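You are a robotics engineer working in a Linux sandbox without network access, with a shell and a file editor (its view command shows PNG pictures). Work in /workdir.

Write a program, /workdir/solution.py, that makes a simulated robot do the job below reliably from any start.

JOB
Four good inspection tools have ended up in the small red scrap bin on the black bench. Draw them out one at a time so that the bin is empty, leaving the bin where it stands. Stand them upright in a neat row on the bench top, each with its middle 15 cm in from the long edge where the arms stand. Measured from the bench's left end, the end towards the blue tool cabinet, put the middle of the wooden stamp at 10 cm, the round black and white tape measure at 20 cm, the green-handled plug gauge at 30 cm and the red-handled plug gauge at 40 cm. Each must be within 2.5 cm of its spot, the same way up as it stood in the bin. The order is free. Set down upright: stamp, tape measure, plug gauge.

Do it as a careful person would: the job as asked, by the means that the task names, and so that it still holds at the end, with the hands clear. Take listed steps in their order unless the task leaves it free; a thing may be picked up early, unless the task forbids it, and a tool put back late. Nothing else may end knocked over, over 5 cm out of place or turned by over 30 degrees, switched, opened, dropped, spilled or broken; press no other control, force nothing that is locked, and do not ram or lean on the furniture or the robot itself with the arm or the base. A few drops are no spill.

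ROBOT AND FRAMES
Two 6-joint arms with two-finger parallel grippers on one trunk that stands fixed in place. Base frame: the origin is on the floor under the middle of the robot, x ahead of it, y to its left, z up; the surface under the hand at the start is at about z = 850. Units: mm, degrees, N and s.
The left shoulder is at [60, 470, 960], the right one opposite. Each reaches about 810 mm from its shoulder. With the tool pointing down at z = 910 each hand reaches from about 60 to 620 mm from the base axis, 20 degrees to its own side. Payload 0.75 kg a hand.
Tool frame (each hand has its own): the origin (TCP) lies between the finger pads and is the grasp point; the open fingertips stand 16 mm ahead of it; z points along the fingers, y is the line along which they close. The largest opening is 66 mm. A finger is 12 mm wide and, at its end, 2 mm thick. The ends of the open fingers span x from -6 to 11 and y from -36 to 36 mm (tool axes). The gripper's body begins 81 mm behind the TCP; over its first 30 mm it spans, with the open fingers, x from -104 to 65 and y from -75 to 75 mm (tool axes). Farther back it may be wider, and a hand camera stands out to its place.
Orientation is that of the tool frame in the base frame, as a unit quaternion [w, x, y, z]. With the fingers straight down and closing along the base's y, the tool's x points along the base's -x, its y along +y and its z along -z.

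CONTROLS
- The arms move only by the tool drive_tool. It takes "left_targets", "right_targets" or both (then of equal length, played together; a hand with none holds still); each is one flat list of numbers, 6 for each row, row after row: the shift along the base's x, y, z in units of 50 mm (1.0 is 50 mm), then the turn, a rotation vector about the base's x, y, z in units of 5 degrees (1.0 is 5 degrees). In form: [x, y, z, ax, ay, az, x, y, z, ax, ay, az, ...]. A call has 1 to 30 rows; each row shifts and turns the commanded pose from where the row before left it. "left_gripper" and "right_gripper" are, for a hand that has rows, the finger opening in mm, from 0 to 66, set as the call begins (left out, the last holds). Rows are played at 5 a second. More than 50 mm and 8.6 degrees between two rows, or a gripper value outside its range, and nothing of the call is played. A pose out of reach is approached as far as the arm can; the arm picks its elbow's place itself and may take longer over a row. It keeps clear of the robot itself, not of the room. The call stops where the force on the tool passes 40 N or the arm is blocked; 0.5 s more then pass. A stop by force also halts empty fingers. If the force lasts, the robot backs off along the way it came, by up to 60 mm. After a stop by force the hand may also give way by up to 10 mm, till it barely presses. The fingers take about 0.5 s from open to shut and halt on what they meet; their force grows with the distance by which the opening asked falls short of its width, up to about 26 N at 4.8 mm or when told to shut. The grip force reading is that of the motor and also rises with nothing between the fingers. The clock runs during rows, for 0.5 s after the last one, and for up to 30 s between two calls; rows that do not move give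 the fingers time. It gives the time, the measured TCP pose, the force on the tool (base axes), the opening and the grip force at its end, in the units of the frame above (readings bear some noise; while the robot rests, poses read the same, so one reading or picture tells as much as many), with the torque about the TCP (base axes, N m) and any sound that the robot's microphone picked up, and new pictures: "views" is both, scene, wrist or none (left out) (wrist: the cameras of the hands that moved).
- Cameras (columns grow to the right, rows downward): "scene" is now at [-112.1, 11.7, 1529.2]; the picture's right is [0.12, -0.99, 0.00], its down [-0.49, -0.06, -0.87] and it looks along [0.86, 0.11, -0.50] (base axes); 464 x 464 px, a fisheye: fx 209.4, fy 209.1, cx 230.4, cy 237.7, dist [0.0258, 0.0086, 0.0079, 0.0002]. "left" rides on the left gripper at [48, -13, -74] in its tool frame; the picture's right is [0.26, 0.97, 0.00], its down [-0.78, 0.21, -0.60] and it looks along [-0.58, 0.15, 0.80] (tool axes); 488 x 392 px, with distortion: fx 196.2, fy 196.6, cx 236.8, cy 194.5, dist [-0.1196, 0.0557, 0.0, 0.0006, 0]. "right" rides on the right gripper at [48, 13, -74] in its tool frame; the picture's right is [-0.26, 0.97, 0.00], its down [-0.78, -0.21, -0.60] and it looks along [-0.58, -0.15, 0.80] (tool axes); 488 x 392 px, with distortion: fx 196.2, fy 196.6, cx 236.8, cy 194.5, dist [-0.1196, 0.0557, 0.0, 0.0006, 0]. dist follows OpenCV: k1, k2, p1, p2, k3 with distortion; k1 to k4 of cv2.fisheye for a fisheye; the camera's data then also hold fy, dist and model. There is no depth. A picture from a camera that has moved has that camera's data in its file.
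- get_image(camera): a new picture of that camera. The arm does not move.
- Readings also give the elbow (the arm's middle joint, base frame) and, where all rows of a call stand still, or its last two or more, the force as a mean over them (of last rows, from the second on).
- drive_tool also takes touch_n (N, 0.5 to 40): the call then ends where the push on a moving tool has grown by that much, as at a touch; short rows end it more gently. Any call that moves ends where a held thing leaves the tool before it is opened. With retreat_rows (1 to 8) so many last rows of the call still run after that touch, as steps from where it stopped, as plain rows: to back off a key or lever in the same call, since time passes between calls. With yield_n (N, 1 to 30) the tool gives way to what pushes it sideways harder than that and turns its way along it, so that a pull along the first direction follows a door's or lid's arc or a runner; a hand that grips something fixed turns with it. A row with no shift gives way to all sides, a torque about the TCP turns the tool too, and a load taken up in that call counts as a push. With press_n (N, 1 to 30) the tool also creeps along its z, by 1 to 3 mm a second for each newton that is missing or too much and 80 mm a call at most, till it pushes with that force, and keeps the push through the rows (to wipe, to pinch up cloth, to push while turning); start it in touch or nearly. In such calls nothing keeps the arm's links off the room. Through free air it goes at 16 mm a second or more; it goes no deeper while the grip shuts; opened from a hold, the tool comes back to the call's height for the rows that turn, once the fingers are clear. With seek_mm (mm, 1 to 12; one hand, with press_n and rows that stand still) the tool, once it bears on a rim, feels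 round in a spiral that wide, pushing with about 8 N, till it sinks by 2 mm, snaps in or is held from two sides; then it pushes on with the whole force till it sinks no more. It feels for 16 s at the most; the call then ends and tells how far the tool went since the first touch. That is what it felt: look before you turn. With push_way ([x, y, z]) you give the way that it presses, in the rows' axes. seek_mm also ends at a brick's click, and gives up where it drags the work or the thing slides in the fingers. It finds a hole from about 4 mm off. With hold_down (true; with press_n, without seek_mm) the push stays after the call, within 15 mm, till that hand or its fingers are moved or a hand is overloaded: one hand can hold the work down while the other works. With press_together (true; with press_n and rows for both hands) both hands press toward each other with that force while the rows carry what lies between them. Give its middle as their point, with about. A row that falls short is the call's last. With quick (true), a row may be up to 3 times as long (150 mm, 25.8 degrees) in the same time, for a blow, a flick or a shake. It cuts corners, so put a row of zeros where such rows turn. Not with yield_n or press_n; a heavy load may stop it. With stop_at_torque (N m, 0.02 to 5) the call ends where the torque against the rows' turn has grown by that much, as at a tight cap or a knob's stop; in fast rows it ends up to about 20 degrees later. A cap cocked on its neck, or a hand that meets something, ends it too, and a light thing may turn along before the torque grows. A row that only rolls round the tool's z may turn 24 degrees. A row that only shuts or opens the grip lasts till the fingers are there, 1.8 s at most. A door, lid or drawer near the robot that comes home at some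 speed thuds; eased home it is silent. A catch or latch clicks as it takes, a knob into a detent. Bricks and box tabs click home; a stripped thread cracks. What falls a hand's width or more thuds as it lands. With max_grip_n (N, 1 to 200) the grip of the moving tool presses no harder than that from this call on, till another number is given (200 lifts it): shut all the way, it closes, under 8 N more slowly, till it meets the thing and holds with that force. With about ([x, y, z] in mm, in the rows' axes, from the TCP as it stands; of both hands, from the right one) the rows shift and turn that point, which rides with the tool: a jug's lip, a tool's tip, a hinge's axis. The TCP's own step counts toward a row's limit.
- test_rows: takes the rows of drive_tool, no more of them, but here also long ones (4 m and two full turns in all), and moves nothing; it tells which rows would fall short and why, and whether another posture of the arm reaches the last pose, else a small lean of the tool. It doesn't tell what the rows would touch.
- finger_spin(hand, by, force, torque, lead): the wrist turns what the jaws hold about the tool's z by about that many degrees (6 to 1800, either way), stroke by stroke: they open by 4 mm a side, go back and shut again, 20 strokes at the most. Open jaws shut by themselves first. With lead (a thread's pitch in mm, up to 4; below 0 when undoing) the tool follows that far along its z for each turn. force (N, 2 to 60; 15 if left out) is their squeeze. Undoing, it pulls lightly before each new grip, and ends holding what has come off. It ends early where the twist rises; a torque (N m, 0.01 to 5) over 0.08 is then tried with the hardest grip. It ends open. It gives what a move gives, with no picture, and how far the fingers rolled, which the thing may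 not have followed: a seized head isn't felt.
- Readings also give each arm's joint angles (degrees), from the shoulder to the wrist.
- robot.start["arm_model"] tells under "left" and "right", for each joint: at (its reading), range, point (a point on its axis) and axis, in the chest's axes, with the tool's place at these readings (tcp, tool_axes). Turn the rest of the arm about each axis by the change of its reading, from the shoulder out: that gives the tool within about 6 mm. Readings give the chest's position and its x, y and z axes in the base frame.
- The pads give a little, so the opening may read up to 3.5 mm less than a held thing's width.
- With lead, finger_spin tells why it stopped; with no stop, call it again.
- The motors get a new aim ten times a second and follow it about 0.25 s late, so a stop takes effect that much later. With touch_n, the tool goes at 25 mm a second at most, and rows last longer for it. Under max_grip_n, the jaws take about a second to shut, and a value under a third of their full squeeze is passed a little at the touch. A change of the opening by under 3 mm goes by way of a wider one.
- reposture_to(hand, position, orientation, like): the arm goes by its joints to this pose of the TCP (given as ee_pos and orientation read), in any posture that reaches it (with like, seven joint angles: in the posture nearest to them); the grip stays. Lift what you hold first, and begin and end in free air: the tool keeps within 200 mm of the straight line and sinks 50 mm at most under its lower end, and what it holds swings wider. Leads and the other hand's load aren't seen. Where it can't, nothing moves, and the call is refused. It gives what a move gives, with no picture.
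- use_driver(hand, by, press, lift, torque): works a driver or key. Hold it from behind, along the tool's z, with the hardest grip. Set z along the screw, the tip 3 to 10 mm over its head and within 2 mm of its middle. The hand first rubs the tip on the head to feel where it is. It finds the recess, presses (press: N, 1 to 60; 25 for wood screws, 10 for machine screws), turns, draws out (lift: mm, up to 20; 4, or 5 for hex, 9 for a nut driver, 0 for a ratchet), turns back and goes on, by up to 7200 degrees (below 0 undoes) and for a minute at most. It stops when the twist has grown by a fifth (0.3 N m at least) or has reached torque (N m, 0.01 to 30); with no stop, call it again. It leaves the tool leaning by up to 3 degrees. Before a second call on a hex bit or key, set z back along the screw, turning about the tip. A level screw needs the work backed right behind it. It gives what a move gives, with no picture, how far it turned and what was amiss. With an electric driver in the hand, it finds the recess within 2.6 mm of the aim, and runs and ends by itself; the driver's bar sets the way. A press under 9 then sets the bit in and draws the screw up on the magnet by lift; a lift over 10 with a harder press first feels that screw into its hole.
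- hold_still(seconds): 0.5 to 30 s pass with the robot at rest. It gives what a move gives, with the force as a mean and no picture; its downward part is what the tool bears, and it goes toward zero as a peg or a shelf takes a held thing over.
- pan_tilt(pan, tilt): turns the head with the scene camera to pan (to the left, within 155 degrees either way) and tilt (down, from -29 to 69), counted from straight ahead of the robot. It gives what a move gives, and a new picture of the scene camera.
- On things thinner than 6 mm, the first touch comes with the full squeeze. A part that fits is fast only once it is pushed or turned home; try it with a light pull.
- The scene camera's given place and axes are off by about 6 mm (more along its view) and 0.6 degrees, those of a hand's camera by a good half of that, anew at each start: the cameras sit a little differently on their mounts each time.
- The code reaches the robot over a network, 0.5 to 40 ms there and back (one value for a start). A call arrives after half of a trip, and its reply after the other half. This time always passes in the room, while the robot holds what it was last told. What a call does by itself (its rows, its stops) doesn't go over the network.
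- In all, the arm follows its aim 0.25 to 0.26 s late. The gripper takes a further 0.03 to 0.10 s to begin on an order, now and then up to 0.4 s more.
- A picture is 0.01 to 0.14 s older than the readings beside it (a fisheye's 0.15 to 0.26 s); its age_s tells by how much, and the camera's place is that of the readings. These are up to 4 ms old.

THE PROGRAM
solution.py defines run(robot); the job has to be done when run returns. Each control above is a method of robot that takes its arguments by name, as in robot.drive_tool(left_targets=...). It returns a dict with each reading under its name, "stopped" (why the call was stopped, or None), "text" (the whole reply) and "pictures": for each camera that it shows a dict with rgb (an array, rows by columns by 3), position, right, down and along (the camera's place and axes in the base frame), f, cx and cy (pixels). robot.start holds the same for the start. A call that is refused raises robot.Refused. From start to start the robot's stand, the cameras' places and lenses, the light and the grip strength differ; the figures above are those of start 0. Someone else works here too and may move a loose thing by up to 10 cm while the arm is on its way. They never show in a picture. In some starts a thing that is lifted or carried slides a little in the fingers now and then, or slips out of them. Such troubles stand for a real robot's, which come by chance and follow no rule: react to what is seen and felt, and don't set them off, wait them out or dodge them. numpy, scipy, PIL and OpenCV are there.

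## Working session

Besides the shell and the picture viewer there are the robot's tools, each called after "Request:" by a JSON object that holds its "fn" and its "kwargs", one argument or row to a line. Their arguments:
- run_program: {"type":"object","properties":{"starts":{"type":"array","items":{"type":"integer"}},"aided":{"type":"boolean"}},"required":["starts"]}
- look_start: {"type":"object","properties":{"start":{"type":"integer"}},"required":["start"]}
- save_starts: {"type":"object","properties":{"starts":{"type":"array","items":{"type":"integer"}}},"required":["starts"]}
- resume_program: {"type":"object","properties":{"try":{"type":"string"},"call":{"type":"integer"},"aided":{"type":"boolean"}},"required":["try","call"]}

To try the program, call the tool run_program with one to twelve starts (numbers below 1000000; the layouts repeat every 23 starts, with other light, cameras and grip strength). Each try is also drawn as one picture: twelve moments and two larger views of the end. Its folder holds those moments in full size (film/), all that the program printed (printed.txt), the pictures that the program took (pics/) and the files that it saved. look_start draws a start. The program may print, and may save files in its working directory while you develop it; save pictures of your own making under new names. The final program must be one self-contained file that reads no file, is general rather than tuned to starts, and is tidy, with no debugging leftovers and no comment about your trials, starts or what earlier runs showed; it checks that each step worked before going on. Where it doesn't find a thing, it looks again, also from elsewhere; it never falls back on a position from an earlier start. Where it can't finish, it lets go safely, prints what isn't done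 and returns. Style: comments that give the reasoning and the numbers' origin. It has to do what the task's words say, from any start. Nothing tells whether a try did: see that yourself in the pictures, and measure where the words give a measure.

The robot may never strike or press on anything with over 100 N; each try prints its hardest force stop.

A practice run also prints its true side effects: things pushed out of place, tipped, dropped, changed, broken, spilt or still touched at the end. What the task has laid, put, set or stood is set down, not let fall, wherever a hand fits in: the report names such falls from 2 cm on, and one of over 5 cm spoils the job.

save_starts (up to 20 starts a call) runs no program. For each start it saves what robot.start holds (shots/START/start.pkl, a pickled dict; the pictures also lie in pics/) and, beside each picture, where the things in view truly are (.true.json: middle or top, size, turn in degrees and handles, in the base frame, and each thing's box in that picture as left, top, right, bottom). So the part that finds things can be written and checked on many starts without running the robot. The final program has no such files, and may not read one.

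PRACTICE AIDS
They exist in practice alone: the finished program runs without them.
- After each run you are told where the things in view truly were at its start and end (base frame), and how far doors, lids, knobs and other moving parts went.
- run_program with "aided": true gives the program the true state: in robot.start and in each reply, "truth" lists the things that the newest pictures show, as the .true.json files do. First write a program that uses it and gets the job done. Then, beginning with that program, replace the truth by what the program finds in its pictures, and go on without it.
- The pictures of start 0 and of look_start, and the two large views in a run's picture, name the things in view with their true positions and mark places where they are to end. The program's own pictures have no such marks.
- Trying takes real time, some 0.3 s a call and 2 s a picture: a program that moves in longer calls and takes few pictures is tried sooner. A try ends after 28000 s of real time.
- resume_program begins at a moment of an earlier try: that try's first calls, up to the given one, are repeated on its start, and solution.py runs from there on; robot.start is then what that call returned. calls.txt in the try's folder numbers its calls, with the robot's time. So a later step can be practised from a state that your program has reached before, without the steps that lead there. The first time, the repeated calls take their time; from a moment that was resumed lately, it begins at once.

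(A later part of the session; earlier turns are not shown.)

```bash
cd /workdir && cat src/10_base.py src/20_arm.py src/45_things.py src/50_plan.py
```

```text
import contextlib
import dataclasses
import functools
import itertools
import re

import cv2
import numpy as np
from scipy.ndimage import maximum_filter1d
from scipy.spatial import ConvexHull
from scipy.spatial.transform import Rotation

# ---------------------------------------------------------------------------------------------
# Geometry. A pose is a 4 x 4 matrix in the base frame; lengths are in mm, angles in degrees.
# ---------------------------------------------------------------------------------------------

X, Y, Z = np.eye(3)
FINGERS_DOWN = np.diag([-1.0, 1.0, -1.0, 1.0])
BENCH_HEIGHT = 850.0  # as the task gives it; the pictures tell it more closely


def unit(v):
    return v / np.maximum(np.linalg.norm(v, axis=-1, keepdims=True), 1e-9)


def shift(by):
    pose = np.eye(4)
    pose[:3, 3] = by
    return pose


def turn(by, about=(0, 0, 0)):
    """The turn by a rotation vector about a point."""
    pose = np.eye(4)
    pose[:3, :3] = cv2.Rodrigues(np.radians(np.asarray(by, float)))[0]
    pose[:3, 3] = about - pose[:3, :3] @ about
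    return pose


def inverse(pose):
    return np.linalg.inv(pose)


def apply(pose, points):
    return np.asarray(points, float) @ pose[:3, :3].T + pose[:3, 3]


def difference(start, end):
    """The shift and the rotation vector (base axes) that lead from one pose to another."""
    rotation = Rotation.from_matrix(end[:3, :3] @ start[:3, :3].T)
    return end[:3, 3] - start[:3, 3], np.degrees(rotation.as_rotvec())


def moved(pose, by, turned=(0, 0, 0)):
    return shift(by) @ turn(turned, pose[:3, 3]) @ pose


def between(start, end, step_mm, step_deg):
    """Poses on the straight way from start (left out) to end, at most one step apart."""
    way, angle = difference(start, end)
    count = int(max(np.linalg.norm(way) / step_mm, np.linalg.norm(angle) / step_deg)) + 1
    return [moved(start, way * k / count, angle * k / count) for k in range(1, count + 1)]


def standing(place, yaw=0.0):
    return shift(place) @ turn(Z * yaw)


def hand_pose(stance):
    """A stance is a hand's x, y, z, yaw, lean and roll: fingers down, the hand camera facing the
    compass way yaw, the fingertips swung that way by lean, and to the left of it by roll."""
    yaw, lean, roll = stance[3:]
    return standing(stance[:3], yaw) @ turn(-Y * lean) @ turn(X * roll) @ FINGERS_DOWN


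def at_height(stance, z):
    return np.array([*stance[:2], z, *stance[3:]])


def heading(v):
    return np.degrees(np.arctan2(v[1], v[0]))


def angle_between(a, b):
    return np.degrees(np.arccos(np.clip(unit(a) @ unit(b), -1, 1)))


def wrap(angle, period=360):
    return (angle + period / 2) % period - period / 2


def grid(*axes):
    return np.array(list(itertools.product(*axes)), float)


# ---------------------------------------------------------------------------------------------
# The arms
# ---------------------------------------------------------------------------------------------

ROWS_A_CALL, ROW_SHIFT, ROW_TURN = 30, 48.0, 8.0  # just inside the limits of drive_tool
LAG = 10.0  # friction lets a free hand rest this far above its command


class Trouble(Exception):
    """A step has not worked; the message says which."""


class Stuck(Trouble):
    """A trouble that trying again will not mend before something else has changed."""


@contextlib.contextmanager
def reported(subject):
    """Prints a trouble and goes on after the block."""
    try:
        yield
    except Trouble as trouble:
        print(f"{subject}: {trouble}")


class Link:
    """The robot together with its latest readings."""

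    def __init__(self, robot):
        self.robot, self.reply = robot, robot.start

    def call(self, control, **arguments):
        try:
            self.reply = {**self.reply, **getattr(self.robot, control)(**arguments)}
        except self.robot.Refused as refusal:
            raise Trouble(f"{control} was refused: {refusal}") from refusal
        return self.reply


class Arm:
    """One arm, driven in true poses: its readings are corrected by the errors found for it."""

    # The errors: the zero of each joint (degrees), the sag of each joint (degrees for 100 mm of
    # lever of the hand's weight), the camera's shift and its turn. Their sizes add up to what the
    # task gives: 2 to 6 degrees at the fingers, 3.5 mm and 0.3 degrees for the camera's mount.
    ERROR_SIZES = np.array([1.2, 0.5, 0.4, 2.5, 2.5, 2.5, 0.001, 0.04, 0.1, 0.15, 0.15, 0.001,
                            3.5, 3.5, 3.5, 0.3, 0.3, 0.3])
    # Shoulder to wrist is 606 mm at most. Plans keep short of that, since in a stretched arm the
    # joints' friction reads as a force large enough to stop a call.
    SPAN = 592.0

    def __init__(self, link, name):
        self.link, self.name = link, name
        self.side = 1 if name == "left" else -1
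        model = link.reply["arm_model"][name]
        shoulder, elbow, wrist = (np.array(model["point"][k]) for k in (1, 3, 5))
        self.shoulder = shoulder + np.round(link.reply["chest position"])
        self.upper, self.fore = np.linalg.norm([elbow - shoulder, wrist - elbow], axis=1)
        self.hand = np.linalg.norm(model["tcp"] - wrist)
        self.errors = np.zeros(len(self.ERROR_SIZES))
        self.command = self.reading

    @property
    def reading(self):
        pose = shift(self.link.reply[self.name + "_ee_pos"])
        quaternion = self.link.reply[self.name + "_orientation"]
        pose[:3, :3] = Rotation.from_quat(np.roll(quaternion, -1)).as_matrix()
        return pose

    @property
    def pose(self):
        return self.correction(self.joints(self.reading), self.errors) @ self.reading

    @property
    def gap(self):
        return self.link.reply[self.name + "_finger_gap"]

    def bend(self, pose):
        """Where elbow and wrist are for a pose, with the elbow up, and the elbow's axis."""
        wrist = pose[:3, 3] - self.hand * pose[:3, 2]
        out = wrist - self.shoulder
        span = min(np.linalg.norm(out), self.upper + self.fore - 0.1)
        along = (span ** 2 + self.upper ** 2 - self.fore ** 2) / (2 * span)
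        out = unit(out)
        up = unit(Z - out[2] * out)
        elbow = self.shoulder + along * out + np.sqrt(max(self.upper ** 2 - along ** 2, 0)) * up
        return elbow, wrist, unit(np.array([-out[1], out[0], 0]))

    def spare_reach(self, pose):
        """How far inside the arm's limits a pose is (mm; a degree at the wrist counts as 4). The
        wrist bends up to 126 degrees; when it is nearly straight, its two rolls whip round."""
        elbow, wrist, level = self.bend(pose)
        bent = angle_between(wrist - elbow, pose[:3, 2])
        hinge = np.cross(wrist - elbow, pose[:3, 2])
        degrees = min(122 - bent, bent - 20, 80 - angle_between(hinge, level),
                      165 - angle_between(hinge, pose[:3, 1]))
        return min(self.SPAN - np.linalg.norm(wrist - self.shoulder), 4 * degrees)

    def stance(self, pose):
        """The stance of a pose, with a yaw that the wrist reaches without winding up."""
        out = heading(pose[:3, 3] - self.shoulder)
        yaw = out + wrap(heading(-pose[:3, 0]) - out)
        lean, roll = angle_between(pose[:3, 0], Z) - 90, heading([-pose[2, 2], pose[2, 1]])
        return np.array([*pose[:3, 3], yaw, lean, roll])

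    def joints(self, pose):
        """Each joint's axis, a point on it, and the lever of the hand's weight about it."""
        elbow, wrist, level = self.bend(pose)
        forearm, fingers = unit(wrist - elbow), pose[:3, 2]
        axes = np.array([Z, level, level, forearm, unit(np.cross(forearm, fingers)), fingers])
        points = np.array([self.shoulder, self.shoulder, elbow, wrist, wrist, wrist])
        weight = apply(pose, [-10, 0, -110])  # the middle of the gripper's body
        return axes, points, np.sum(np.cross(weight - points, -Z) * axes, axis=1) / 100

    @staticmethod
    def correction(joints, errors):
        """The motion that takes the hand from where it is read to where it truly is."""
        axes, points, levers = joints
        motion = np.eye(4)
        for axis, point, angle in zip(axes, points, errors[:6] + errors[6:12] * levers):
            motion = motion @ turn(axis * angle, point)
        return motion

    def reading_for(self, pose):
        return inverse(self.correction(self.joints(pose), self.errors)) @ pose

    def within_reach(self, command):
        """A command, drawn in towards the shoulder if it would stretch the arm. Its height, which
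        is what keeps a load off the things below, stays."""
        out = self.bend(command)[1] - self.shoulder
        reach = np.sqrt((self.SPAN + 8) ** 2 - out[2] ** 2)  # a command runs ahead of the hand
        out[2] = 0
        return shift(unit(out) * min(0, reach - np.linalg.norm(out))) @ command

    def play(self, commands, **options):
        """One call with a row for each commanded pose; returns how many of them were played."""
        rows = []
        for before, command in zip([self.command, *commands], commands):
            way, angle = difference(before, command)
            rows += [round(float(number), 5) for number in (*way / 50, *angle / 5)]
        reply = self.link.call("drive_tool", **{self.name + "_targets": rows}, **options)
        short = re.search(r"out of reach.*?row (\d+)", reply["text"])  # such a row ends the call
        # After a stop or a short row, the robot cuts its command back to about where the hand is.
        self.command = self.reading if short or reply["stopped"] else commands[-1]
        if reply["stopped"]:
            raise Trouble(f"the {self.name} arm was stopped: {reply['stopped']}")
        return int(short[1]) if short else len(commands)

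    def drive(self, commands):
        """Goes through commanded poses, in as many calls as that takes."""
        commands = [self.within_reach(command) for command in commands]
        while commands:
            lead_in = between(self.command, commands[0], ROW_SHIFT, ROW_TURN)[:-1]
            played = self.play((lead_in + commands)[:ROWS_A_CALL])
            commands = commands[max(1, played - len(lead_in)):]

    def follow(self, stances, step):
        """Goes through true stances in straight lines, step mm a row at most."""
        commands = [self.command]
        for stance in stances:
            commands += between(commands[-1], self.reading_for(hand_pose(stance)), step, ROW_TURN)
        self.drive(commands[1:])
        if np.linalg.norm((self.reading - commands[-1])[:3, 3]) > 5 * LAG:
            raise Trouble(f"the {self.name} hand has not arrived")
        # After a stop the command is known only roughly; here, in free air, the hand bounds it.
        self.command[2, 3] = max(self.command[2, 3], self.reading[2, 3] - LAG)

    def nudge(self, by, turned=(0, 0, 0)):
        """Moves on from where the hand is, keeping the lag between command and hand."""
        self.drive(between(self.command, moved(self.command, by, turned), 12.0, 3.0))

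    def settle(self, stance, across, upward, tries=3):
        """Goes straight to a stance and takes out the lag that friction leaves."""
        for _ in range(tries):
            way, angle = difference(self.pose, hand_pose(stance))
            level = abs(way[2]) < upward
            if level and np.linalg.norm(way[:2]) < across and np.linalg.norm(angle) < 3.0:
                return
            height = self.reading[2, 3]
            self.nudge(way * [0.9, 0.9, not level], 0.7 * angle)  # a full step would overshoot
            halted = way[2] < -upward and self.reading[2, 3] > height - 2
            if halted and self.reading[2, 3] - self.command[2, 3] > 2 * LAG:
                raise Trouble(f"the {self.name} hand has come down on something")

    def set_gap(self, gap):
        """Opens or shuts the fingers; four rows at rest give them time to get there."""
        self.play([self.command] * 4, **{self.name + "_gripper": float(min(gap, 66))})

    def look(self):
        # A picture is older than the readings beside it, so the arm rests a moment for it.
        self.play([self.command], views="wrist")
        return View(self.link.reply["pictures"][self.name], self)


# ---------------------------------------------------------------------------------------------
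# The things, with their measured sizes. Each has its origin under its middle, and z up.
# A box is its lowest and its highest corner in one row.
# ---------------------------------------------------------------------------------------------

BIN = Shape((np.vstack([box([-117.5, -72, 0], [114.5, 72, 0]),  # its foot,
                        box([-117.5, -75, 80], [-117.5, 75, 80]),  # the top of its low front
                        box([-89.5, -75, 125], [117.5, 75, 125])]), RED),  # and its rim
            piece=20, stands_out=True)
BIN_FLOOR = 4.0
BIN_BLOCK = np.array([[-119, -77, 0, 119, 77, 125]])
# The bin as a hand inside meets it: the floor, the low front, the back with its ledge and the
# sides. The walls are thickened outwards so that no finger's outline slips through them.
BIN_WALLS = np.array([[-119, -77, 0, 119, 77, BIN_FLOOR], [-140, -95, 0, -112, 95, 80],
                      [113, -95, 0, 140, 95, 125], [102, -95, 100, 140, 95, 125],
                      [-119, -95, 0, 140, -71, 125], [-119, 71, 0, 140, 95, 125]])
BENCH_TOP = np.array([[-2000, -2000, -200, 2000, 2000, 0]])
ANY_SIDE = range(0, 360, 15)


def gauge_shape(colour):
    """A handle on a steel plug. The plug mirrors what is around it; only its top shows."""
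    return Shape((lathe((8.6, 34), (8.6, 114), sides=12), colour),
                 (lathe((15.3, 31.5), (15.3, 32.5)), WHITE))


def stamp_shape():
    ball = [(17 * np.cos(a), 61 + 17 * np.sin(a)) for a in np.radians(np.arange(-75, 76, 30))]
    return Shape((box([-14.5, -30.5, 14], [14.5, 30.5, 17]), WOOD), (lathe(*ball, sides=12), WOOD))


def tape_shape():
    """A drum with its axis along x and a flat foot, a white plate on each side, a white button."""
    def drum(radius, start, end):
        return apply(shift(33 * Z) @ turn(90 * Y), lathe((radius, start), (radius, end)))

    button = apply(shift(33 * Z) @ turn(36.5 * X), box([-7.5, -7.5, 33], [7.5, 7.5, 37]))
    return Shape((np.vstack([drum(35, -14, 14), box([-14, -35, 0], [14, 22, 14])]), BLACK),
                 (drum(28.5, -19, -16.5), WHITE), (drum(28.5, 16.5, 19), WHITE), (button, WHITE))


class Tool:
    def __init__(self, name, spot, shape, boxes, grips, sides, symmetry, falls):
        """spot: its distance from the bench's left end. grips: for each, its height, the width
        there, and a cost for being less sure. sides: the angles about its z from which it may be
        gripped. symmetry: the turn about z after which it looks the same. falls: the turns by
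        which it may topple."""
        self.name, self.spot, self.shape, self.boxes = name, spot, shape, np.array(boxes, float)
        self.grips, self.sides, self.symmetry = grips, sides, symmetry
        self.height = self.boxes[:, 5].max()
        self.points = np.vstack([grid(*np.linspace(b[:3], b[3:], 4).T) for b in self.boxes])
        fallen = [turn(fall) @ shift(-Z * self.height / 2) for fall in falls]
        self.lying = [shift(-Z * self.bottom(pose)) @ pose for pose in fallen]
        self.pose = None  # while it is not known,
        self.lost_at = None  # this is where to look first
        self.was_set_down = False  # as against dropped, or not yet moved
        self.moves = 0

    @property
    def middle(self):
        return apply(self.pose, Z * self.height / 2)

    @property
    def upright(self):
        return angle_between(self.pose[:3, 2], Z) < 10

    def top(self, pose):
        return apply(pose, self.points)[:, 2].max()

    def bottom(self, pose):
        return min(pose[2, 3], apply(pose, self.shape.middles)[:, 2].min())

    def lose(self, place):
        self.pose, self.lost_at = None, place


def make_tools():
    """In the order of work: the stamp while the way to the far end of the row is free, then the
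    gauges, as they stand in the way of fingers that go for the tape measure."""
    # A tool may slide down in the fingers, so a grip costs more the less of the tool is above it.
    # The gauge's low grips, near its heavy plug, are for one that has fallen over.
    gauge = dict(boxes=[[-15, -15, 0, 15, 15, 33], [-8, -8, 33, 8, 8, 115]],
                 grips=[(72, 17, 0), (80, 17, 7), (88, 17, 16), (96, 17, 45), (104, 17, 70),
                        (60, 17, 10), (48, 17, 15), (16, 30, 20)],
                 sides=ANY_SIDE, symmetry=5, falls=[95 * Y])
    return [Tool("stamp", 100, stamp_shape(),
                 boxes=[[-16, -31, 0, 16, 31, 18], [-16, -16, 18, 16, 16, 78]],
                 grips=[(52, 32, 0), (58, 32, 5), (64, 32, 25), (70, 32, 45)],
                 sides=ANY_SIDE, symmetry=180, falls=[90 * Y, 108 * X]),
            Tool("green plug gauge", 300, gauge_shape(GREEN), **gauge),
            Tool("red plug gauge", 400, gauge_shape(RED), **gauge),
            Tool("tape measure", 200, tape_shape(), boxes=[[-16, -36, 0, 16, 36, 67]],
                 grips=[(33, 33, 0), (39, 33, 8), (45, 33, 18), (52, 33, 35), (62, 33, 60)],
                 sides=(0, 180), symmetry=360, falls=[90 * Y, -90 * Y, 90 * X, -90 * X])]


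def on_level(size):
    """The freedoms of a thing that rests on a level surface and reaches size mm from its origin."""
    return np.array([[*X, 0, 0, 0], [*Y, 0, 0, 0], [0, 0, 0, *Z * np.degrees(1 / size)]])


def spread_over(frame, xs, ys, yaws):
    """Poses in a grid on the plane of a frame."""
    places = np.array([frame @ shift(place) for place in grid(xs, ys, [0])])
    return np.concatenate([places @ turn(Z * yaw) for yaw in yaws])


def around(reach, step):
    """Steps from -reach to reach, zero among them."""
    return step * np.arange(-(reach // step), reach // step + 1)


# ---------------------------------------------------------------------------------------------
# Planning. A solid is a pair of a pose and boxes.
# ---------------------------------------------------------------------------------------------

# A finger's outline as the hand cameras show it: tool z, lowest and highest tool x, thickness.
FINGER = np.array([[-81, -22, 30, 42], [-60, -20, 28, 28], [-42, -16, 24, 27],
                   [-20, -11, 14, 18], [16, -4, 8, 3]], float)
# The gripper's body is a cross: the fingers' rail, the camera on one side of it and a narrow
# bracket on the other. Behind them comes the wrist.
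BODY_POINTS = np.vstack([grid(np.linspace(-38, 36, 6), np.linspace(-75, 75, 11), [-81, -111]),
                         grid([45, 60], [-25, 0, 25], [-72]), grid([65], [-25, 0, 25], [-81, -96]),
                         grid([-50, -65, -80, -122], [-24, 0, 24], [-111]),
                         grid([-95, -108], [-24, 0, 24], [-96]),
                         grid([-45, 0, 45], [-45, 0, 45], [-140, -190])])
TRAVEL_ROOM = 35.0  # a tool may slide down in the fingers by most of this
SAG = 10.0  # of a laden hand under its command, from the task
HOVER, JUST_OVER = 45.0, 22.0  # heights of an empty hand over a tool; its fingertips take up 16 mm
ROOMY = 9.0  # a gap that the errors of seeing (2 mm) and of moving (3 mm) do not close
GRIP_PLAY, RELEASE_PLAY = 14, 26  # by how much the fingers are wider than the tool
LEANS = (-55, -48, -40, -20, *range(-10, 31, 5), 40, 47)  # the steep ones are to stand a tool up


@functools.lru_cache
def finger_points(gap, sides=(-1, 1)):
    points = []
    for z in np.linspace(-81, 16, 14):
        low, high, thick = (np.interp(z, FINGER[:, 0], column) for column in FINGER.T[1:])
        across = np.outer(sides, [gap / 2, gap / 2 + thick]).ravel()
        points.append(grid(np.linspace(low, high, 3), across, [z]))
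    return np.vstack(points)


def hand_points(gap):
    return np.vstack([finger_points(gap), BODY_POINTS])


@dataclasses.dataclass
class Load:
    """A tool in the fingers: its pose in the hand's frame, and its width where it is gripped."""
    tool: Tool
    held: np.ndarray
    width: float

    @property
    def points(self):
        return np.vstack([hand_points(self.width), apply(self.held, self.tool.points)])

    def hand_at(self, tool_pose):
        return tool_pose @ inverse(self.held)


def clearance(points, solids):
    """The least distance from points to solids; below zero inside one."""
    least = np.inf
    for pose, boxes in solids:
        own = ((points - pose[:3, 3]) @ pose[:3, :3]).T[:, None]
        beyond = np.maximum(boxes.T[:3, :, None] - own, own - boxes.T[3:, :, None])
        outside = np.linalg.norm(np.maximum(beyond, 0), axis=0)
        least = min(least, np.min(outside + np.minimum(beyond.max(axis=0), 0)))
    return least


def room_from_above(hand, gap, floor, solids):
    """The clearance of a hand all along its way straight down. Its fingers may touch the floor."""
    fingers = apply(hand, finger_points(gap))
    fingers[:, 2] = np.maximum(fingers[:, 2], floor + ROOMY)
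    points = np.vstack([fingers, apply(hand, BODY_POINTS)])
    return clearance(np.vstack([points + Z * up for up in (0, 15, 35, 60)]), solids)


def raised(stance, points, solids):
    """The stance, lifted until the points (tool axes) have room to travel."""
    stance = np.array(stance, float)
    points = apply(hand_pose(stance), points)
    while (lack := TRAVEL_ROOM - clearance(points, solids)) > 0.5:
        points[:, 2] += max(lack, 4)
        stance[2] += max(lack, 4)
    return stance


def overreach(arm, stances):
    return max(0, -min(arm.spare_reach(hand_pose(stance)) for stance in stances))


def plan_route(arm, start, end, points, solids):
    """Stances from above start to above end, as low as leaves room, or None. A way round an
    obstacle is taken before one over it. Where a way is a little out of reach, the arm will cut
    it short, which may use up half of the room."""
    start, end = raised(start, points, solids), raised(end, points, solids)
    detours = grid(around(120, 60), around(120, 60), [0], [0], (0, 15), [0])
    least, best = np.inf, None
    for detour in sorted(detours, key=np.linalg.norm):
        via = (start + end) / 2 + detour
        way = np.vstack([np.linspace(a, b, int(np.linalg.norm(at_height(b - a, 0)) / 20) + 2)[:-1]
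                         for a, b in ((start, via), (via, end))] + [end])
        way[1:-1, 2] = min(start[2], end[2])
        heights = maximum_filter1d([raised(stance, points, solids)[2] for stance in way], 3)
        way[:, 2] = np.minimum(np.maximum.accumulate(heights),  # up once and down once
                               np.maximum.accumulate(heights[::-1])[::-1])
        climb = heights.max() - max(start[2], end[2])
        beyond = overreach(arm, way) - overreach(arm, [start, end])
        if climb < 15 and beyond < 5:
            return way
        if beyond < TRAVEL_ROOM / 2 and climb + 10 * beyond < least:
            least, best = climb + 10 * beyond, way
    return best


def strain(arm, stance, room=ROOMY):
    """The cost of a stance, infinite if it cannot be taken. Lack of room weighs most, as it risks
    a knock; little spare reach, a tilted hand and a twisted wrist only make it less exact."""
    hand = hand_pose(stance)
    spare, tilt = arm.spare_reach(hand), angle_between(hand[:3, 2], -Z)
    if spare < 0 or room < 1 or tilt > 60:
        return np.inf
    twist = abs(stance[3] - heading(stance[:3] - arm.shoulder))
    return 5 * max(0, ROOMY - room) ** 1.4 + 0.3 * max(0, 25 - spare) + 0.25 * tilt + 0.05 * twist


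def hands_around(tool):
    """The poses in which a hand could grip a tool if nothing were near, with width and cost."""
    floor = tool.bottom(tool.pose)
    for (height, width, cost), side, lean in itertools.product(tool.grips, tool.sides, LEANS):
        closing = (tool.pose @ turn(Z * side))[:3, 0]
        if abs(closing[2]) > 0.6:  # the lower finger could not get under the tool's middle
            continue
        roll = np.degrees(np.arcsin(closing[2]))
        frame = standing(apply(tool.pose, Z * height), heading(closing) - 90) @ turn(X * roll)
        hand = frame @ turn(-Y * lean) @ FINGERS_DOWN
        too_low = max(0, floor + 3 - apply(hand, finger_points(width))[:, 2].min())
        yield shift(frame[:3, 2] * too_low / frame[2, 2]) @ hand, width, cost + 0.8 * abs(roll)


def plan_grips(arm, tool, solids, obstacles):
    """The ways in which an arm can grip a tool and lift it: each a cost and a load.
    solids: what the hand must keep off. obstacles: what the tool is then to be lifted clear of."""
    floor, top = tool.bottom(tool.pose), tool.top(tool.pose)
    for hand, width, cost in hands_around(tool):
        stance = arm.stance(hand)
        if max(strain(arm, stance), strain(arm, at_height(stance, top + HOVER))) == np.inf:
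            continue
        room = min(room_from_above(hand, width + GRIP_PLAY, floor, solids),
                   clearance(apply(hand, BODY_POINTS), [(tool.pose, tool.boxes)]))
        if room > 0:
            load = Load(tool, inverse(hand) @ tool.pose, width)
            highest = max(raised(stance, load.points, obstacles)[2], top + HOVER)
            yield cost + strain(arm, at_height(stance, highest), room), load


def plan_set_down(arm, load, targets, solids):
    """The cost of the easiest of the target poses for a load, and that pose."""
    tool, gap = load.tool, load.width + RELEASE_PLAY
    least, best = np.inf, None
    for target in targets:
        hand = load.hand_at(target)
        stance = arm.stance(hand)
        drawn_off = at_height(stance, tool.top(target) + JUST_OVER)
        if strain(arm, drawn_off) < least and arm.spare_reach(hand) > 0:
            cost = strain(arm, drawn_off, room_from_above(hand, gap, tool.bottom(target), solids))
            if cost < least:
                cost += 3 * overreach(arm, [raised(stance, load.points, solids)])
            if cost < least:
                least, best = cost, target
    return least, best
```

```bash
cd /workdir && cat src/60_world.py src/40_see.py; cat dropper.py; cat drops.py
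```

```text
# ---------------------------------------------------------------------------------------------
# What is known of the bench
# ---------------------------------------------------------------------------------------------

ROW_DEPTH = 150.0  # from the task
NEAR_ENOUGH = 12.0  # half of the task's 25 mm; the other half is left for errors of measuring
EASY_REACH = 400.0  # from the shoulder: half of the arm's full reach


class World:
    def __init__(self):
        self.bench = self.bin = None
        self.tools = make_tools()

    def known(self, but=None):
        return [tool for tool in self.tools if tool is not but and tool.pose is not None]

    def in_bin(self, places, margin=0.0):
        off = abs(apply(inverse(self.bin), places)[..., :2])
        return np.all(off < BIN_BLOCK[0, 3:5] - margin, axis=-1)

    def solids(self, but=None, bin_boxes=BIN_BLOCK):
        tools = [(tool.pose, tool.boxes) for tool in self.known(but)]
        return [(self.bench, BENCH_TOP), (self.bin, bin_boxes), *tools]

    def obstacles(self, but=None):
        """What a travelling hand keeps off. A tool that is lost may stand anywhere."""
        return self.solids(but) + [(shift(Z * tool.height) @ self.bench, BENCH_TOP)
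                                   for tool in self.tools if tool.pose is None]

    def spot(self, tool):
        return self.bench @ shift([ROW_DEPTH, -tool.spot, 0])

    def is_placed(self, tool):
        return (tool.was_set_down and tool.pose is not None and tool.upright
                and np.linalg.norm((tool.pose - self.spot(tool))[:2, 3]) <= NEAR_ENOUGH)

    def free_place(self, tool, giver, taker, room):
        """A place with so much room around it, near to two arms yet not at the bench's edge."""
        def cost(pose):
            place, depth = pose[:3, 3], (inverse(self.bench) @ pose)[0, 3]
            crowding = max(0, room - clearance(place[None] + 20 * Z, things))
            # The taker is free to lean its hand outwards, which gains it 40 mm at 15 degrees.
            reach = max(np.linalg.norm(place - [giver.shoulder, taker.shoulder], axis=1) - [0, 40])
            return abs(reach - EASY_REACH) + 0.5 * max(0, 120 - depth) + 20 * crowding

        things = self.solids(but=tool)[1:]
        places = spread_over(self.bench, range(55, 180, 20), range(-900, -90, 10), [0])
        return min(places, key=cost)

    def destinations(self, tool, arm, arms):
        """The poses that an arm may set a tool down in, in groups, each with the cost of the moves
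        that then remain: on its spot, or where the other arm can take it over. A fallen tool may
        also be stood up in the open, or laid there square to the arm, to be swung upright next."""
        squared = ANY_SIDE if tool.symmetry < 180 else (0, 180)
        other, = (each for each in arms if each is not arm)
        groups = [(0, spread_over(self.spot(tool), [0], [0], squared)),
                  (25, spread_over(self.free_place(tool, arm, other, 70), [0], [0], tool.sides))]
        if not tool.upright:
            in_the_open = self.free_place(tool, arm, arm, 150)
            place = in_the_open[:3, 3]
            rest = shift([*-tool.middle[:2], -tool.bottom(tool.pose)]) @ tool.pose
            yaw = heading(place - arm.shoulder) - heading(rest[:, 2])
            lying = [standing(place, yaw + square) @ rest for square in (-110, -90, 90, 110)]
            groups += [(50, spread_over(in_the_open, [0], [0], ANY_SIDE)), (150, lying)]
        # Each further halt on the way costs more, so that a tool is not passed to and fro.
        return [(cost * (1 + tool.moves) ** 2, poses) for cost, poses in groups]

    def find_bin(self, views):
        """Finds the bin anywhere on the bench, or again within the 100 mm that it may be moved."""
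        if self.bin is None:
            depths, spots = range(70, 330, 25), range(-900, -70, 25)
            seeds = spread_over(self.bench, depths, spots, around(80, 20))
        else:
            seeds = spread_over(self.bin, around(100, 25), around(100, 25), around(30, 15))
        pose, share = BIN.fit(views, seeds, on_level(120), 25)
        note("bin", pose[:2, 3], round(heading(pose[:, 0]), 1), round(share, 2))
        if share > LIKELY:
            self.bin = pose
        return share > LIKELY

    def resting_places(self, tool, centre, reach):
        """The poses around a place at which a tool could rest, on the bench or in the bin."""
        frame = shift([*centre[:2], self.bench[2, 3]])
        places = spread_over(frame, around(reach, 8), around(reach, 8), [0])
        at = places[:, :3, 3]
        inside = self.in_bin(at, 12)
        at[inside, 2] += BIN_FLOOR
        x, y, _ = apply(inverse(self.bench), at).T
        free = (inside | ~self.in_bin(at, -8)) & (x > 0) & (y < 0)
        free &= np.linalg.norm(at[:, :2] - centre[:2], axis=1) <= reach
        for other in self.known(but=tool):
            free &= np.linalg.norm((at - other.middle)[:, :2], axis=1) > 24
        return places[free]

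    def find_tool(self, tool, views, centre, reach, toppled=False):
        """The tool's best pose around a place, and the share of its outline that is borne out."""
        places = self.resting_places(tool, centre, reach)
        if not (views and len(places)):
            return None, 0.0

        def fit(rest, yaws):
            seeds = np.concatenate([places @ turn(Z * yaw) @ rest for yaw in yaws])
            return tool.shape.fit(views, seeds, on_level(35), 8)

        best = fit(np.eye(4), range(0, tool.symmetry, 20))
        if toppled:
            fallen = max((fit(rest, ANY_SIDE) for rest in tool.lying), key=lambda found: found[1])
            if fallen[1] > best[1] + CLEARLY:  # the round tape measure looks much alike either way
                best = fallen
        note("found", tool.name[:5], reach, best[0][:3, 3], round(heading(best[0][:, 0])), round(angle_between(best[0][:3, 2], Z)), round(best[1], 2))
        return best

    def find_in_bin(self, tools, views):
        """Finds tools that stand in the bin, from the views that look into it most steeply."""
        middle = self.bin[:3, 3]
        views = sorted(views, key=lambda view: np.linalg.norm(view.hand[:2, 3] - middle[:2]))[:5]
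        for tool in tools:
            tool.lose(middle)
        for tool in tools:
            pose, share = self.find_tool(tool, views, middle, 130)
            if share > LIKELY:
                tool.pose = pose

    def confirm(self, tool, views):
        """Fits a tool afresh about where it was. If the views show it more clearly elsewhere, or
        no better than chance would, it is lost."""
        place, toppled = tool.middle, not tool.upright
        pose, share = self.find_tool(tool, views, place, 18, toppled)
        elsewhere = self.find_tool(tool, views, place, 110, toppled)[1] if share < SURE else 0
        if share < max(CHANCE, elsewhere - CLEARLY):
            tool.lose(place)
        elif share > LIKELY:
            twins = [pose @ turn(Z * yaw) for yaw in range(0, 360, tool.symmetry)]
            tool.pose = min(twins, key=lambda twin: np.linalg.norm(twin - tool.pose))


def find_held(load, view):
    """How a load sits in the fingers now: the tool's pose in the hand's frame."""
    tool, before = load.tool, view.hand @ load.held
    grip, (x, y, z) = view.hand[:3, 3], view.hand[:3, :3].T
    seeds = [shift(x * a + z * b) @ turn(y * swing, grip) @ before
             for a, b, swing in grid(around(18, 6), range(-12, 37, 6), around(30, 10))]
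    freedoms = np.array([[*x, 0, 0, 0], [*z, 0, 0, 0], [*0.3 * y, 0, 0, 0],
                         [*np.cross(y, before[:3, 3] - grip) / 40, *np.degrees(y / 40)],
                         [0, 0, 0, *np.degrees(before[:3, 2] / 40)]])

    def doubt(poses):
        """One picture tells depth poorly, so a slide or a turn has to be borne out well."""
        change = poses - before
        return (0.6 * np.linalg.norm(change @ [0, 0, tool.height / 2, 1], axis=1)
                + 0.7 * np.degrees(np.linalg.norm(change[:, :3, :3], axis=(1, 2))))

    pose, share = tool.shape.fit([view.unmasked()], seeds, freedoms, 6, doubt)
    note("held", tool.name[:5], pose[:3, 3] - before[:3, 3], difference(before, pose)[1], round(share, 2))
    return inverse(view.hand) @ pose


# ---------------------------------------------------------------------------------------------
# Finding things. A thing is a few convex parts of known colour; it is where their outlines,
# drawn into the pictures, have that colour inside and another one outside.
# ---------------------------------------------------------------------------------------------

# A colour: hue, how far the hue may be off, then the ranges of saturation and of brightness.
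RED = (0, 14, 0.4, 2, 25, 999)
GREEN = (140, 40, 0.25, 2, 20, 999)
WOOD = (32, 15, 0.3, 2, 25, 999)
WHITE = (0, 999, -1, 0.33, 110, 999)
BLACK = (0, 999, -1, 0.45, -99, 120)
EDGE_BLUR = 1.3  # px; colours are read this far to either side of an outline
# Shares of an outline that pictures bear out. As parts hide each other and black borders on black,
# a thing in plain view gets about a half; a wrong place gets up to a fifth by chance.
SURE, LIKELY, CHANCE = 0.42, 0.28, 0.2
CLEARLY = 0.06  # more than the shares of two equally good fits differ by


def box(low, high):
    return grid(*zip(low, high))


def lathe(*rings, sides=16):
    """Corners of a round part about z, from pairs of a radius and a height."""
    angles = np.arange(sides) * 2 * np.pi / sides
    return np.array([[r * np.cos(a), r * np.sin(a), z] for r, z in rings for a in angles])


def likeness(rgb, colours):
    """How well each pixel has its colour, from 0 to 1."""
    hue, saturation, value = cv2.cvtColor(rgb[None], cv2.COLOR_RGB2HSV)[0].T
    middle, spread, palest, purest, darkest, brightest = colours.T
    margins = [(spread - abs(wrap(hue - middle))) / 8, (saturation - palest) / 0.2,
               (purest - saturation) / 0.2, (value - darkest) / 40, (brightest - value) / 40]
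    return np.clip(np.min(margins, axis=0) + 0.5, 0, 1)


class Shape:
    def __init__(self, *parts, piece=6.0, stands_out=False):
        """parts: pairs of corners and a colour. Their edges are cut into pieces.
        stands_out: nothing behind the thing has its colour."""
        self.stands_out = stands_out
        pieces = []
        for corners, colour in parts:
            hull = ConvexHull(corners)
            for face, k in np.argwhere(hull.neighbors > np.arange(hull.nsimplex)[:, None]):
                planes = hull.equations[[face, hull.neighbors[face, k]]]
                a, b = corners[np.delete(hull.simplices[face], k)]
                count = int(np.linalg.norm(b - a) / piece) + 1
                if planes[0, :3] @ planes[1, :3] < 0.999:
                    pieces += [(at, (b - a) / count, at - corners.mean(axis=0), planes, colour)
                               for at in np.linspace(a, b, 2 * count + 1)[1::2]]
        columns = map(np.array, zip(*pieces))
        self.middles, self.runs, self.outward, self.planes, self.colours = columns
        self.black = np.all(self.colours == BLACK, axis=1)

    def outline(self, view, poses, slack):
        """For each pose, how much of the outline (mm) the view bears out and how much it sees."""
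        eyes = np.einsum("nij,ni->nj", poses[:, :3, :3], view.pose[:3, 3] - poses[:, :3, 3])
        faced = [eyes @ side[:, :3].T > -side[:, 3] for side in self.planes.swapaxes(0, 1)]
        pose, piece = np.nonzero(faced[0] != faced[1])
        sight = eyes[pose] - self.middles[piece]
        across = np.cross(self.runs[piece], unit(sight))
        length = np.linalg.norm(across, axis=1)
        probe = slack + EDGE_BLUR * np.linalg.norm(sight, axis=1) / view.lens[0, 0]
        probe *= np.sign(np.sum(across * self.outward[piece], axis=1))
        points = self.middles[piece] + np.multiply.outer([-1, 1], unit(across) * probe[:, None])
        points = np.einsum("nij,snj->sni", poses[pose, :3, :3], points) + poses[pose, :3, 3]
        (inside, outside), free = view.sample(points)
        contrast = np.linalg.norm(np.sqrt(inside) - np.sqrt(outside), axis=1)
        bleed = 0.25 * (inside - outside)  # what blur has carried across the edge
        borne = likeness(np.maximum(inside + bleed, 0), self.colours[piece])
        if self.stands_out:
            borne *= 1 - likeness(np.maximum(outside - bleed, 0), self.colours[piece])
        borne *= contrast ** 2 / (contrast ** 2 + contrast + 2)  # grain counts for little
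        # Grey passes for black, but not beside a darker grey.
        borne[self.black[piece] & (inside.max(axis=1) > outside.max(axis=1))] = 0
        length *= free.all(axis=0)
        return [np.bincount(pose, share, len(poses)) for share in (borne * length, length)]

    def rate(self, views, poses, slack=0.0):
        batches = np.array_split(poses, len(poses) // 1000 + 1)
        return sum(np.hstack([self.outline(view, batch, slack) for batch in batches])
                   for view in views)

    def fit(self, views, seeds, freedoms, step, doubt=lambda poses: 0):
        """The pose that fits best, and the share of its outline that is borne out.
        seeds: poses to begin from, step mm apart.
        freedoms: rows of a shift and a turn (base axes) that each move the outline by about 1 mm.
        doubt: what speaks against poses, in mm of outline."""
        chance = np.random.default_rng(0)
        poses = np.array(seeds)
        # Round by round, fewer of the best poses are kept and they are shaken less.
        slacks = 0.5, 0.25, 0.1, 0.05, 0, 0, 0, 0, 0, 0, 0
        keeps = 30, 20, 12, 8, 5, 4, 3, 2, 1, 1, 1
        spreads = 0.5, 0.5, 0.5, 0.35, 0.25, 0.18, 0.12, 0.08, 0.05, 0.03, 0
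        for slack, keep, spread in zip(slacks, keeps, spreads):
            borne, seen = self.rate(views, poses, slack * step)
            best = np.argsort(CHANCE * seen - borne + doubt(poses))[:keep]
            poses = poses[np.resize(best, 10 * len(freedoms) * (4 + keep))]
            motion = chance.normal(0, spread * step, (len(poses), len(freedoms))) @ freedoms
            motion[:len(best)] = 0
            poses[:, :3, 3] += motion[:, :3]
            turns = Rotation.from_rotvec(motion[:, 3:], degrees=True).as_matrix()
            poses[:, :3, :3] = turns @ poses[:, :3, :3]
        # Under 150 mm is but a part of any tool's outline; what is missing counts against the fit.
        return poses[0], borne[best[0]] / max(seen[best[0]], 150)




class Dropper:
    """practice only: lets the load go at random moments, to try the recovery"""
    def __init__(self, robot):
        self.robot, self.start, self.Refused = robot, robot.start, robot.Refused
        self.rng = np.random.default_rng([SEED, int(abs(sum(robot.start["left_ee_pos"])) * 10)])
        self.cmd = {h: self.read(robot.start, h) for h in ("left", "right")}
        self.rows_left, self.shut, self.count, self.last = None, False, 0, robot.start
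    def read(self, r, h):
        p = shift(r[h + "_ee_pos"]); p[:3, :3] = Rotation.from_quat(np.roll(r[h + "_orientation"], -1)).as_matrix(); return p
    def __getattr__(self, name): return getattr(self.robot, name)
    def play(self, h, rows, **kw):
        r = self.last = self.robot.drive_tool(**{h + "_targets": [float(x) for x in np.ravel(rows)]}, **kw)
        for row in rows: self.cmd[h] = moved(self.cmd[h], row[:3] * 50, row[3:] * 5)
        if r["stopped"] or "out of reach" in r["text"]: self.cmd[h] = self.read(r, h)
        return r
    def drive_tool(self, **kw):
        h = "left" if "left_targets" in kw else "right"
        rows = np.reshape(kw.pop(h + "_targets"), (-1, 6)); g = kw.get(h + "_gripper")
        if g is not None:
            r = self.play(h, rows, **kw)
            fresh = g == 0 and not self.shut and r[h + "_finger_gap"] > 5
            self.shut, self.rows_left = g == 0, None
            if fresh and self.count < MOST and self.rng.random() < CHANCE_DROP:
                self.rows_left = self.rng.integers(3, 32 if r[h + "_ee_pos"][1] < -100 else 18)
            return r
        if self.rows_left is None or self.rows_left >= len(rows):
            if self.rows_left is not None: self.rows_left -= len(rows)
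            return self.play(h, rows, **kw)
        k, self.rows_left = self.rows_left, None
        self.count += 1
        if k: self.play(h, rows[:k])
        note("DROP", self.last[h + "_ee_pos"])
        r = self.play(h, np.vstack([rows[k:], np.zeros((2, 6))])[:2], **{h + "_gripper": self.last[h + "_finger_gap"] + (4 if not 19 < self.last[h + "_finger_gap"] < 30 else 11)})
        way, angle = difference(self.cmd[h], self.read(r, h))
        r = self.play(h, np.array([[*way / 50, *angle / 5]]), **{h + "_gripper": 0.0})
        return {**r, "stopped": "the held thing left the tool"}

def job(robot):
    fails = []
    def told(*a, **k):
        if k: return __import__("builtins").print(*a, **k)
        note("PRINT", *a); fails.append(str(a))
        if sum("no hand" in f for f in fails) >= 2 or len(fails) > 14: raise RuntimeError("given up")
    globals()["print"] = told
    _run(Dropper(robot))
_run = run
import sys,glob,pickle,re,numpy as np
NM={'stamp':'rubber stamp','tape ':'tape measure','green':'green plug gauge','red p':'red plug gauge'}
for d in sorted(glob.glob(f'runs/{sys.argv[1]}_start*'),key=lambda d:int(d.split('start')[1])):
    L=pickle.load(open(d+'/log.pkl','rb')); N=open(d+'/notes.txt').read().splitlines()
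    e=[t for t in L[0][2]['truth'] if t['name']=='scrap tray'][0]['centre'][0]-430
    for k,l in enumerate(N):
        if 'PRINT' in l and ('left the tool' in l or 'not in the fingers' in l):
            i=int(l.split()[0]); nm=l.split('PRINT ')[1][:5]; h='left' if 'left_targets' in L[i][1] else 'right'
            t=next((t for n,kw,r in L[i+3:] if r['pictures'] for t in r.get('truth',[]) if t['name']==NM[nm]),None)
            f=next((x for x in N[k:] if 'found '+nm in x and ' 130 ' in x),'')
            nx=next((x for x in N[k+1:] if ' plan ' in x or 'PRINT' in x),'')
            print(d[9:],int(e),i,nm,'own' if any('DROP' in x for x in N[k-2:k]) else 'REAL',np.round(np.subtract(L[i][2][h+'_ee_pos'],[e,0,0])).astype(int),'->',t and (np.subtract(t['centre'],[e,0,0]).astype(int).tolist(),t['tilt']),'|',' '.join(f.split()[-2:]),'|','ok' if ' plan ' in nx else nx.split(':')[-1][:12])
```

```bash
cd /workdir && for s in 18 21 29; do echo == $s; cut -c1-170 runs/016_start$s/notes.txt | grep -v "^[0-9]* see" | head -50; done
```

```text
== 18
45 bin [ 383.1 -165.8] 0.4 0.48
45 bench [252.6 399.9 850.4] 0.27
45 found stamp 130 [ 308.8 -166.   854.4] 2 0 0.54
45 found green 130 [ 443.5 -135.4  854.4] 10 0 0.45
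45 found red p 130 [ 443.6 -195.7  854.4] 1 0 0.57
45 found tape  130 [ 373.7 -166.2  854.4] 0 0 0.54
45 plan stamp right 27 [ 308.8 -166.   906.4    2.1    0.     0. ] 11 [329.5  -9.7 902.4  60.3   0.    0. ]
48 found stamp 18 [ 308.9 -166.9  854.4] 0 0 0.51
51 found stamp 18 [ 309.2 -167.   854.4] 0 0 0.46
56 held stamp [ 2.4 -0.5 -0.4] [ 0.1 -1.1 -0.4] 0.43
58 held stamp [ 0.2 -0.5 -0.2] [ 0.2 -0.1 -0.2] 0.37
71 down stamp -1.7 4.8 26.0
75 found stamp 18 [330.1  -9.6 850.4] 58 0 0.53
75 SHIFT stamp [-42.9  42.2   0. ]
75 plan stamp left 4 [ 287.2   32.6  902.4 -136.6    0.     0. ] 36 [403.  300.6 902.4 -14.7   0.    0. ]
79 found stamp 18 [322.8  10.3 850.4] 153 0 0.26
79 found stamp 110 [330.6 -11.5 850.4] 62 0 0.58
79 PRINT stamp: it is not where it should be
124 bin [ 383.8 -165.9] 0.1 0.47
124 found green 130 [ 443.5 -135.3  854.4] -14 0 0.46
124 found red p 130 [ 444.3 -195.6  854.4] -4 0 0.57
124 found tape  130 [ 373.9 -166.   854.4] -1 0 0.55
130 found stamp 130 [329.4 -11.5 850.4] 64 0 0.6
130 plan stamp left 9 [329.4 -11.5 902.4 -71.5   5.   -0. ] 27 [403.  300.6 902.4  45.3   5.   -0. ]
133 found stamp 18 [330.7 -11.7 850.4] 62 0 0.59
136 found stamp 18 [330.4 -10.9 850.4] 61 0 0.52
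143 held stamp [-0.6  0.8 -3.8] [3.8 1.1 0.9] 0.44
145 held stamp [-0.5 -1.6 -3.2] [-0.3  0.3 -0.8] 0.45
153 down stamp 1.7 4.5 26.0
158 found stamp 18 [405.6 300.1 850.4] 0 0 0.59
158 plan green right 53 [ 443.5 -135.3  942.4   60.6   20.    -0. ] 9 [329.5  -9.7 938.4  60.3  20.   -0. ]
162 found green 18 [ 443.9 -135.7  854.4] -11 0 0.42
165 found green 18 [ 444.2 -135.6  854.4] 10 0 0.44
171 held green [ 2.2  1.5 -5.3] [0.6 0.9 0.3] 0.43
173 held green [ 2.7  1.7 -2. ] [ 2.4 -1.5  2.7] 0.45
181 down green -0.9 5.9 17.2
186 found green 18 [330.3 -10.8 850.4] -10 0 0.43
186 plan green left 7 [330.3 -10.8 922.4 -59.6  10.   -0. ] 39 [404.  100.6 922.4 -44.7  10.   -0. ]
190 found green 18 [331.2 -13.  850.4] 7 0 0.55
194 found green 18 [331.4 -13.3 850.4] 10 0 0.55
200 held green [ 0.  -0.3 -1. ] [0.7 0.5 0.7] 0.5
201 DROP [350.7, 26.0, 952.5]
203 PRINT green plug gauge: the left arm was stopped: the held thing left the tool
252 bin [ 384.1 -165.7] 0.3 0.45
252 found red p 130 [ 444.2 -195.5  854.4] -3 0 0.57
252 found tape  130 [ 373.9 -166.3  854.4] -1 0 0.55
258 found green 130 [366.1  85.4 868.6] -49 95 0.61
258 plan green left 53 [325.  128.7 873.1 -59.8  38.4  19.2] 9 [ 396.9   93.5  909.4 -134.7  -55.2    0. ]
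261 found green 18 [373.2  79.4 868.6] -49 95 0.4
261 found green 110 [373.2  79.4 868.6] -49 95 0.4
== 21
45 bin [ 376.9 -171.6] -0.1 0.53
45 bench [245.7 399.7 849.7] 0.12
45 found stamp 130 [ 300.8 -171.4  853.7] 1 0 0.52
45 found green 130 [ 437.1 -140.4  853.7] -15 0 0.47
45 found red p 130 [ 437.7 -201.   853.7] 15 0 0.59
45 found tape  130 [ 367.  -171.8  853.7] 0 0 0.56
45 plan stamp right 28 [ 300.8 -171.4  905.7    0.6    0.     0. ] 12 [321.6 -20.1 901.7  60.1   0.    0. ]
48 found stamp 18 [ 302.  -171.2  853.7] -1 0 0.52
51 found stamp 18 [ 301.7 -171.1  853.7] 1 0 0.49
56 held stamp [ 1.1  1.9 -0.6] [ 0.1 -1.   0.8] 0.42
57 DROP [320.4, -20.5, 1062.0]
58 !! None {'heard': 'thud'}
59 !! None {'heard': 'thud'}
59 PRINT stamp: the right arm was stopped: the held thing left the tool
106 bin [ 376.9 -171.6] -0.1 0.53
106 found green 130 [ 437.2 -140.5  853.7] 15 0 0.46
106 found red p 130 [ 437.6 -201.   853.7] -1 0 0.57
106 found tape  130 [ 367.  -171.9  853.7] 0 0 0.56
112 found stamp 130 [371.7 143.9 849.7] 170 0 0.0
119 found stamp 130 [ 380.3 -128.3  849.7] 9 0 0.0
126 found stamp 130 [202.3 -14.1 849.7] 17 0 0.0
132 found stamp 130 [250.2 -60.9 849.7] 132 0 0.0
139 found stamp 130 [376.5 -77.9 849.7] 53 0 0.0
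146 found stamp 130 [394.2  10.1 849.7] 76 0 0.0
153 found stamp 130 [205.5  96.4 849.7] 31 0 0.0
160 found stamp 130 [ 225.3 -148.2  853.7] 13 0 0.0
167 found stamp 130 [398.5  64.1 849.7] 61 0 0.0
174 found stamp 130 [ 413.2 -130.9  853.7] 33 0 0.02
181 found stamp 130 [239.6 217.7 849.7] 145 0 0.0
187 found stamp 130 [448.2 201.4 849.7] 29 0 0.0
194 found stamp 130 [ 295.5 -272.5  849.7] 26 0 0.0
200 found stamp 130 [ 468.1 -271.3  849.7] 23 0 0.0
200 PRINT stamp: it was not found
200 plan green right 54 [ 437.2 -140.5  941.7   59.8   20.    -0. ] 8 [321.6 -20.1 937.7  60.1  20.   -0. ]
203 found green 18 [ 436.9 -141.1  853.7] -12 0 0.45
206 found green 18 [ 436.8 -141.   853.7] 8 0 0.41
206 found green 110 [ 436.8 -141.   853.7] 7 0 0.41
212 held green [-0.1  5.5 -0.7] [ 2.7 -1.7  1.8] 0.41
214 held green [-0.6  4.1 -0.6] [ 2.2 -1.2 -0.3] 0.39
222 down green -0.2 6.1 17.2
227 found green 18 [318.6 -16.4 849.7] -2 0 0.43
227 plan green left 8 [318.6 -16.4 921.7 -62.2  15.   -0. ] 46 [396.3 100.  921.7 -44.9  15.   -0. ]
231 found green 18 [318.6 -16.2 849.7] 13 0 0.44
234 found green 18 [319.  -16.2 849.7] 7 0 0.54
240 held green [ 1.5 -0.9  0.1] [-0.5 -0.3 -1.4] 0.5
242 held green [ 1.7 -0.3  0. ] [-0.  -0.1 -0.7] 0.51
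252 down green -0.2 5.6 16.6
257 found green 18 [397.2  98.3 849.7] -2 0 0.5
257 plan red p right 15 [ 437.6 -201.   925.7  -46.3   20.    -0. ] 10 [396.5   0.  921.7  45.1  20.   -0. ]
261 found red p 18 [ 436.8 -200.7  853.7] 4 0 0.48
== 29
45 bin [ 431.2 -168.1] 0.2 0.46
45 bench [300.3 399.7 848.7] 0.01
45 found stamp 130 [ 355.4 -168.2  852.7] 2 0 0.6
45 found green 130 [ 490.4 -137.4  852.7] 10 0 0.62
45 found red p 130 [ 491.  -197.4  852.7] -12 0 0.71
45 found tape  130 [ 420.3 -168.6  852.7] -2 0 0.43
45 plan stamp right 30 [ 355.4 -168.2  904.7    1.6    0.     0. ] 11 [355.4 -20.3 900.7  90.    0.    0. ]
48 found stamp 18 [ 355.6 -167.4  852.7] 0 0 0.52
52 found stamp 18 [ 355.2 -167.4  852.7] 1 0 0.47
58 held stamp [-0.4 -0.1 -0.5] [-0.1  0.9 -1.9] 0.43
60 held stamp [ 2.4  1.4 -3.8] [-2.4  0.  -1.5] 0.34
69 down stamp 2.2 5.4 25.0
73 found stamp 18 [360.4 -17.8 848.7] 87 0 0.53
73 SHIFT stamp [16.8  1.   0. ]
73 plan stamp left 11 [377.2 -16.8 900.7 -62.7  15.    0. ] 30 [450.4 299.8 900.7  30.   15.    0. ]
77 found stamp 18 [360.7 -18.8 848.7] 86 0 0.53
77 plan stamp left 10 [360.7 -18.8 900.7 -78.8  15.    0. ] 34 [450.4 299.8 900.7  15.   15.    0. ]
80 found stamp 18 [360.9 -18.6 848.7] 84 0 0.52
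85 found stamp 18 [361.1 -18.5 848.7] 85 0 0.53
93 held stamp [ 0.7  0.2 -1.2] [2.1 0.1 0. ] 0.37
96 held stamp [ 0.7  3.4 -4.3] [-1.4  5.3  0.4] 0.41
105 down stamp -0.8 5.5 24.7
110 found stamp 18 [449.4 301.1 848.7] 5 0 0.59
110 plan green right 62 [ 490.4 -137.4  940.7   69.6   25.    -0. ] 8 [355.4 -20.3 936.7  15.   25.   -0. ]
114 found green 18 [ 489.8 -138.8  852.7] -3 0 0.36
114 found green 110 [ 489.9 -138.8  852.7] -4 0 0.36
118 found green 18 [ 489.5 -139.6  852.7] 8 0 0.38
118 found green 110 [ 489.3 -139.5  852.7] -10 0 0.39
121 DROP [484.5, -141.7, 954.4]
123 PRINT green plug gauge: the right arm was stopped: the held thing left the tool
126 held green [ -3.2   0.7 -33.2] [-1.8  0.6  0.2] 0.4
129 held green [ 0.4  0.1 -0.3] [-0.2 -0.  -0.7] 0.41
141 down green -4.2 6.0 15.1
146 found green 18 [353.3 -23.5 848.7] -19 0 0.45
146 plan green left 10 [353.3 -23.5 920.7 -59.5  20.   -0. ] 46 [450.4  99.8 920.7 -45.   20.   -0. ]
150 found green 18 [353.9 -24.6 848.7] 6 0 0.54
153 found green 18 [354.5 -24.9 848.7] 5 0 0.59
159 held green [-0.1 -1.7 -9.4] [ 3.1  1.7 -0.1] 0.53
162 held green [-0.3  0.7 -0. ] [0.6 0.6 0.4] 0.56
174 down green -2.6 6.0 15.1
179 found green 18 [447.2 103.3 848.7] -5 0 0.61
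179 plan red p right 24 [ 491.  -197.4  924.7  -41.5   20.    -0. ] 9 [450.4  -0.2 920.7  45.   20.   -0. ]
183 found red p 18 [ 490.7 -196.6  852.7] 1 0 0.51
188 found red p 18 [ 490.4 -196.4  852.7] 16 0 0.42
188 found red p 110 [ 490.4 -196.4  852.7] -13 0 0.42
194 held red p [ -0.2   0.6 -36.7] [0.3 0.2 0.2] 0.52
197 held red p [ 0.6  2.2 -1.8] [ 0.5  0.6 -0.4] 0.54
207 down red p -1.1 5.6 15.1
213 found red p 18 [449.3   0.6 848.7] 17 0 0.55
213 plan tape  right 45 [ 420.3 -168.6  891.7   88.2   -5.    -0. ] 8 [355.4 -20.3 887.7  90.   -5.   -0. ]
```

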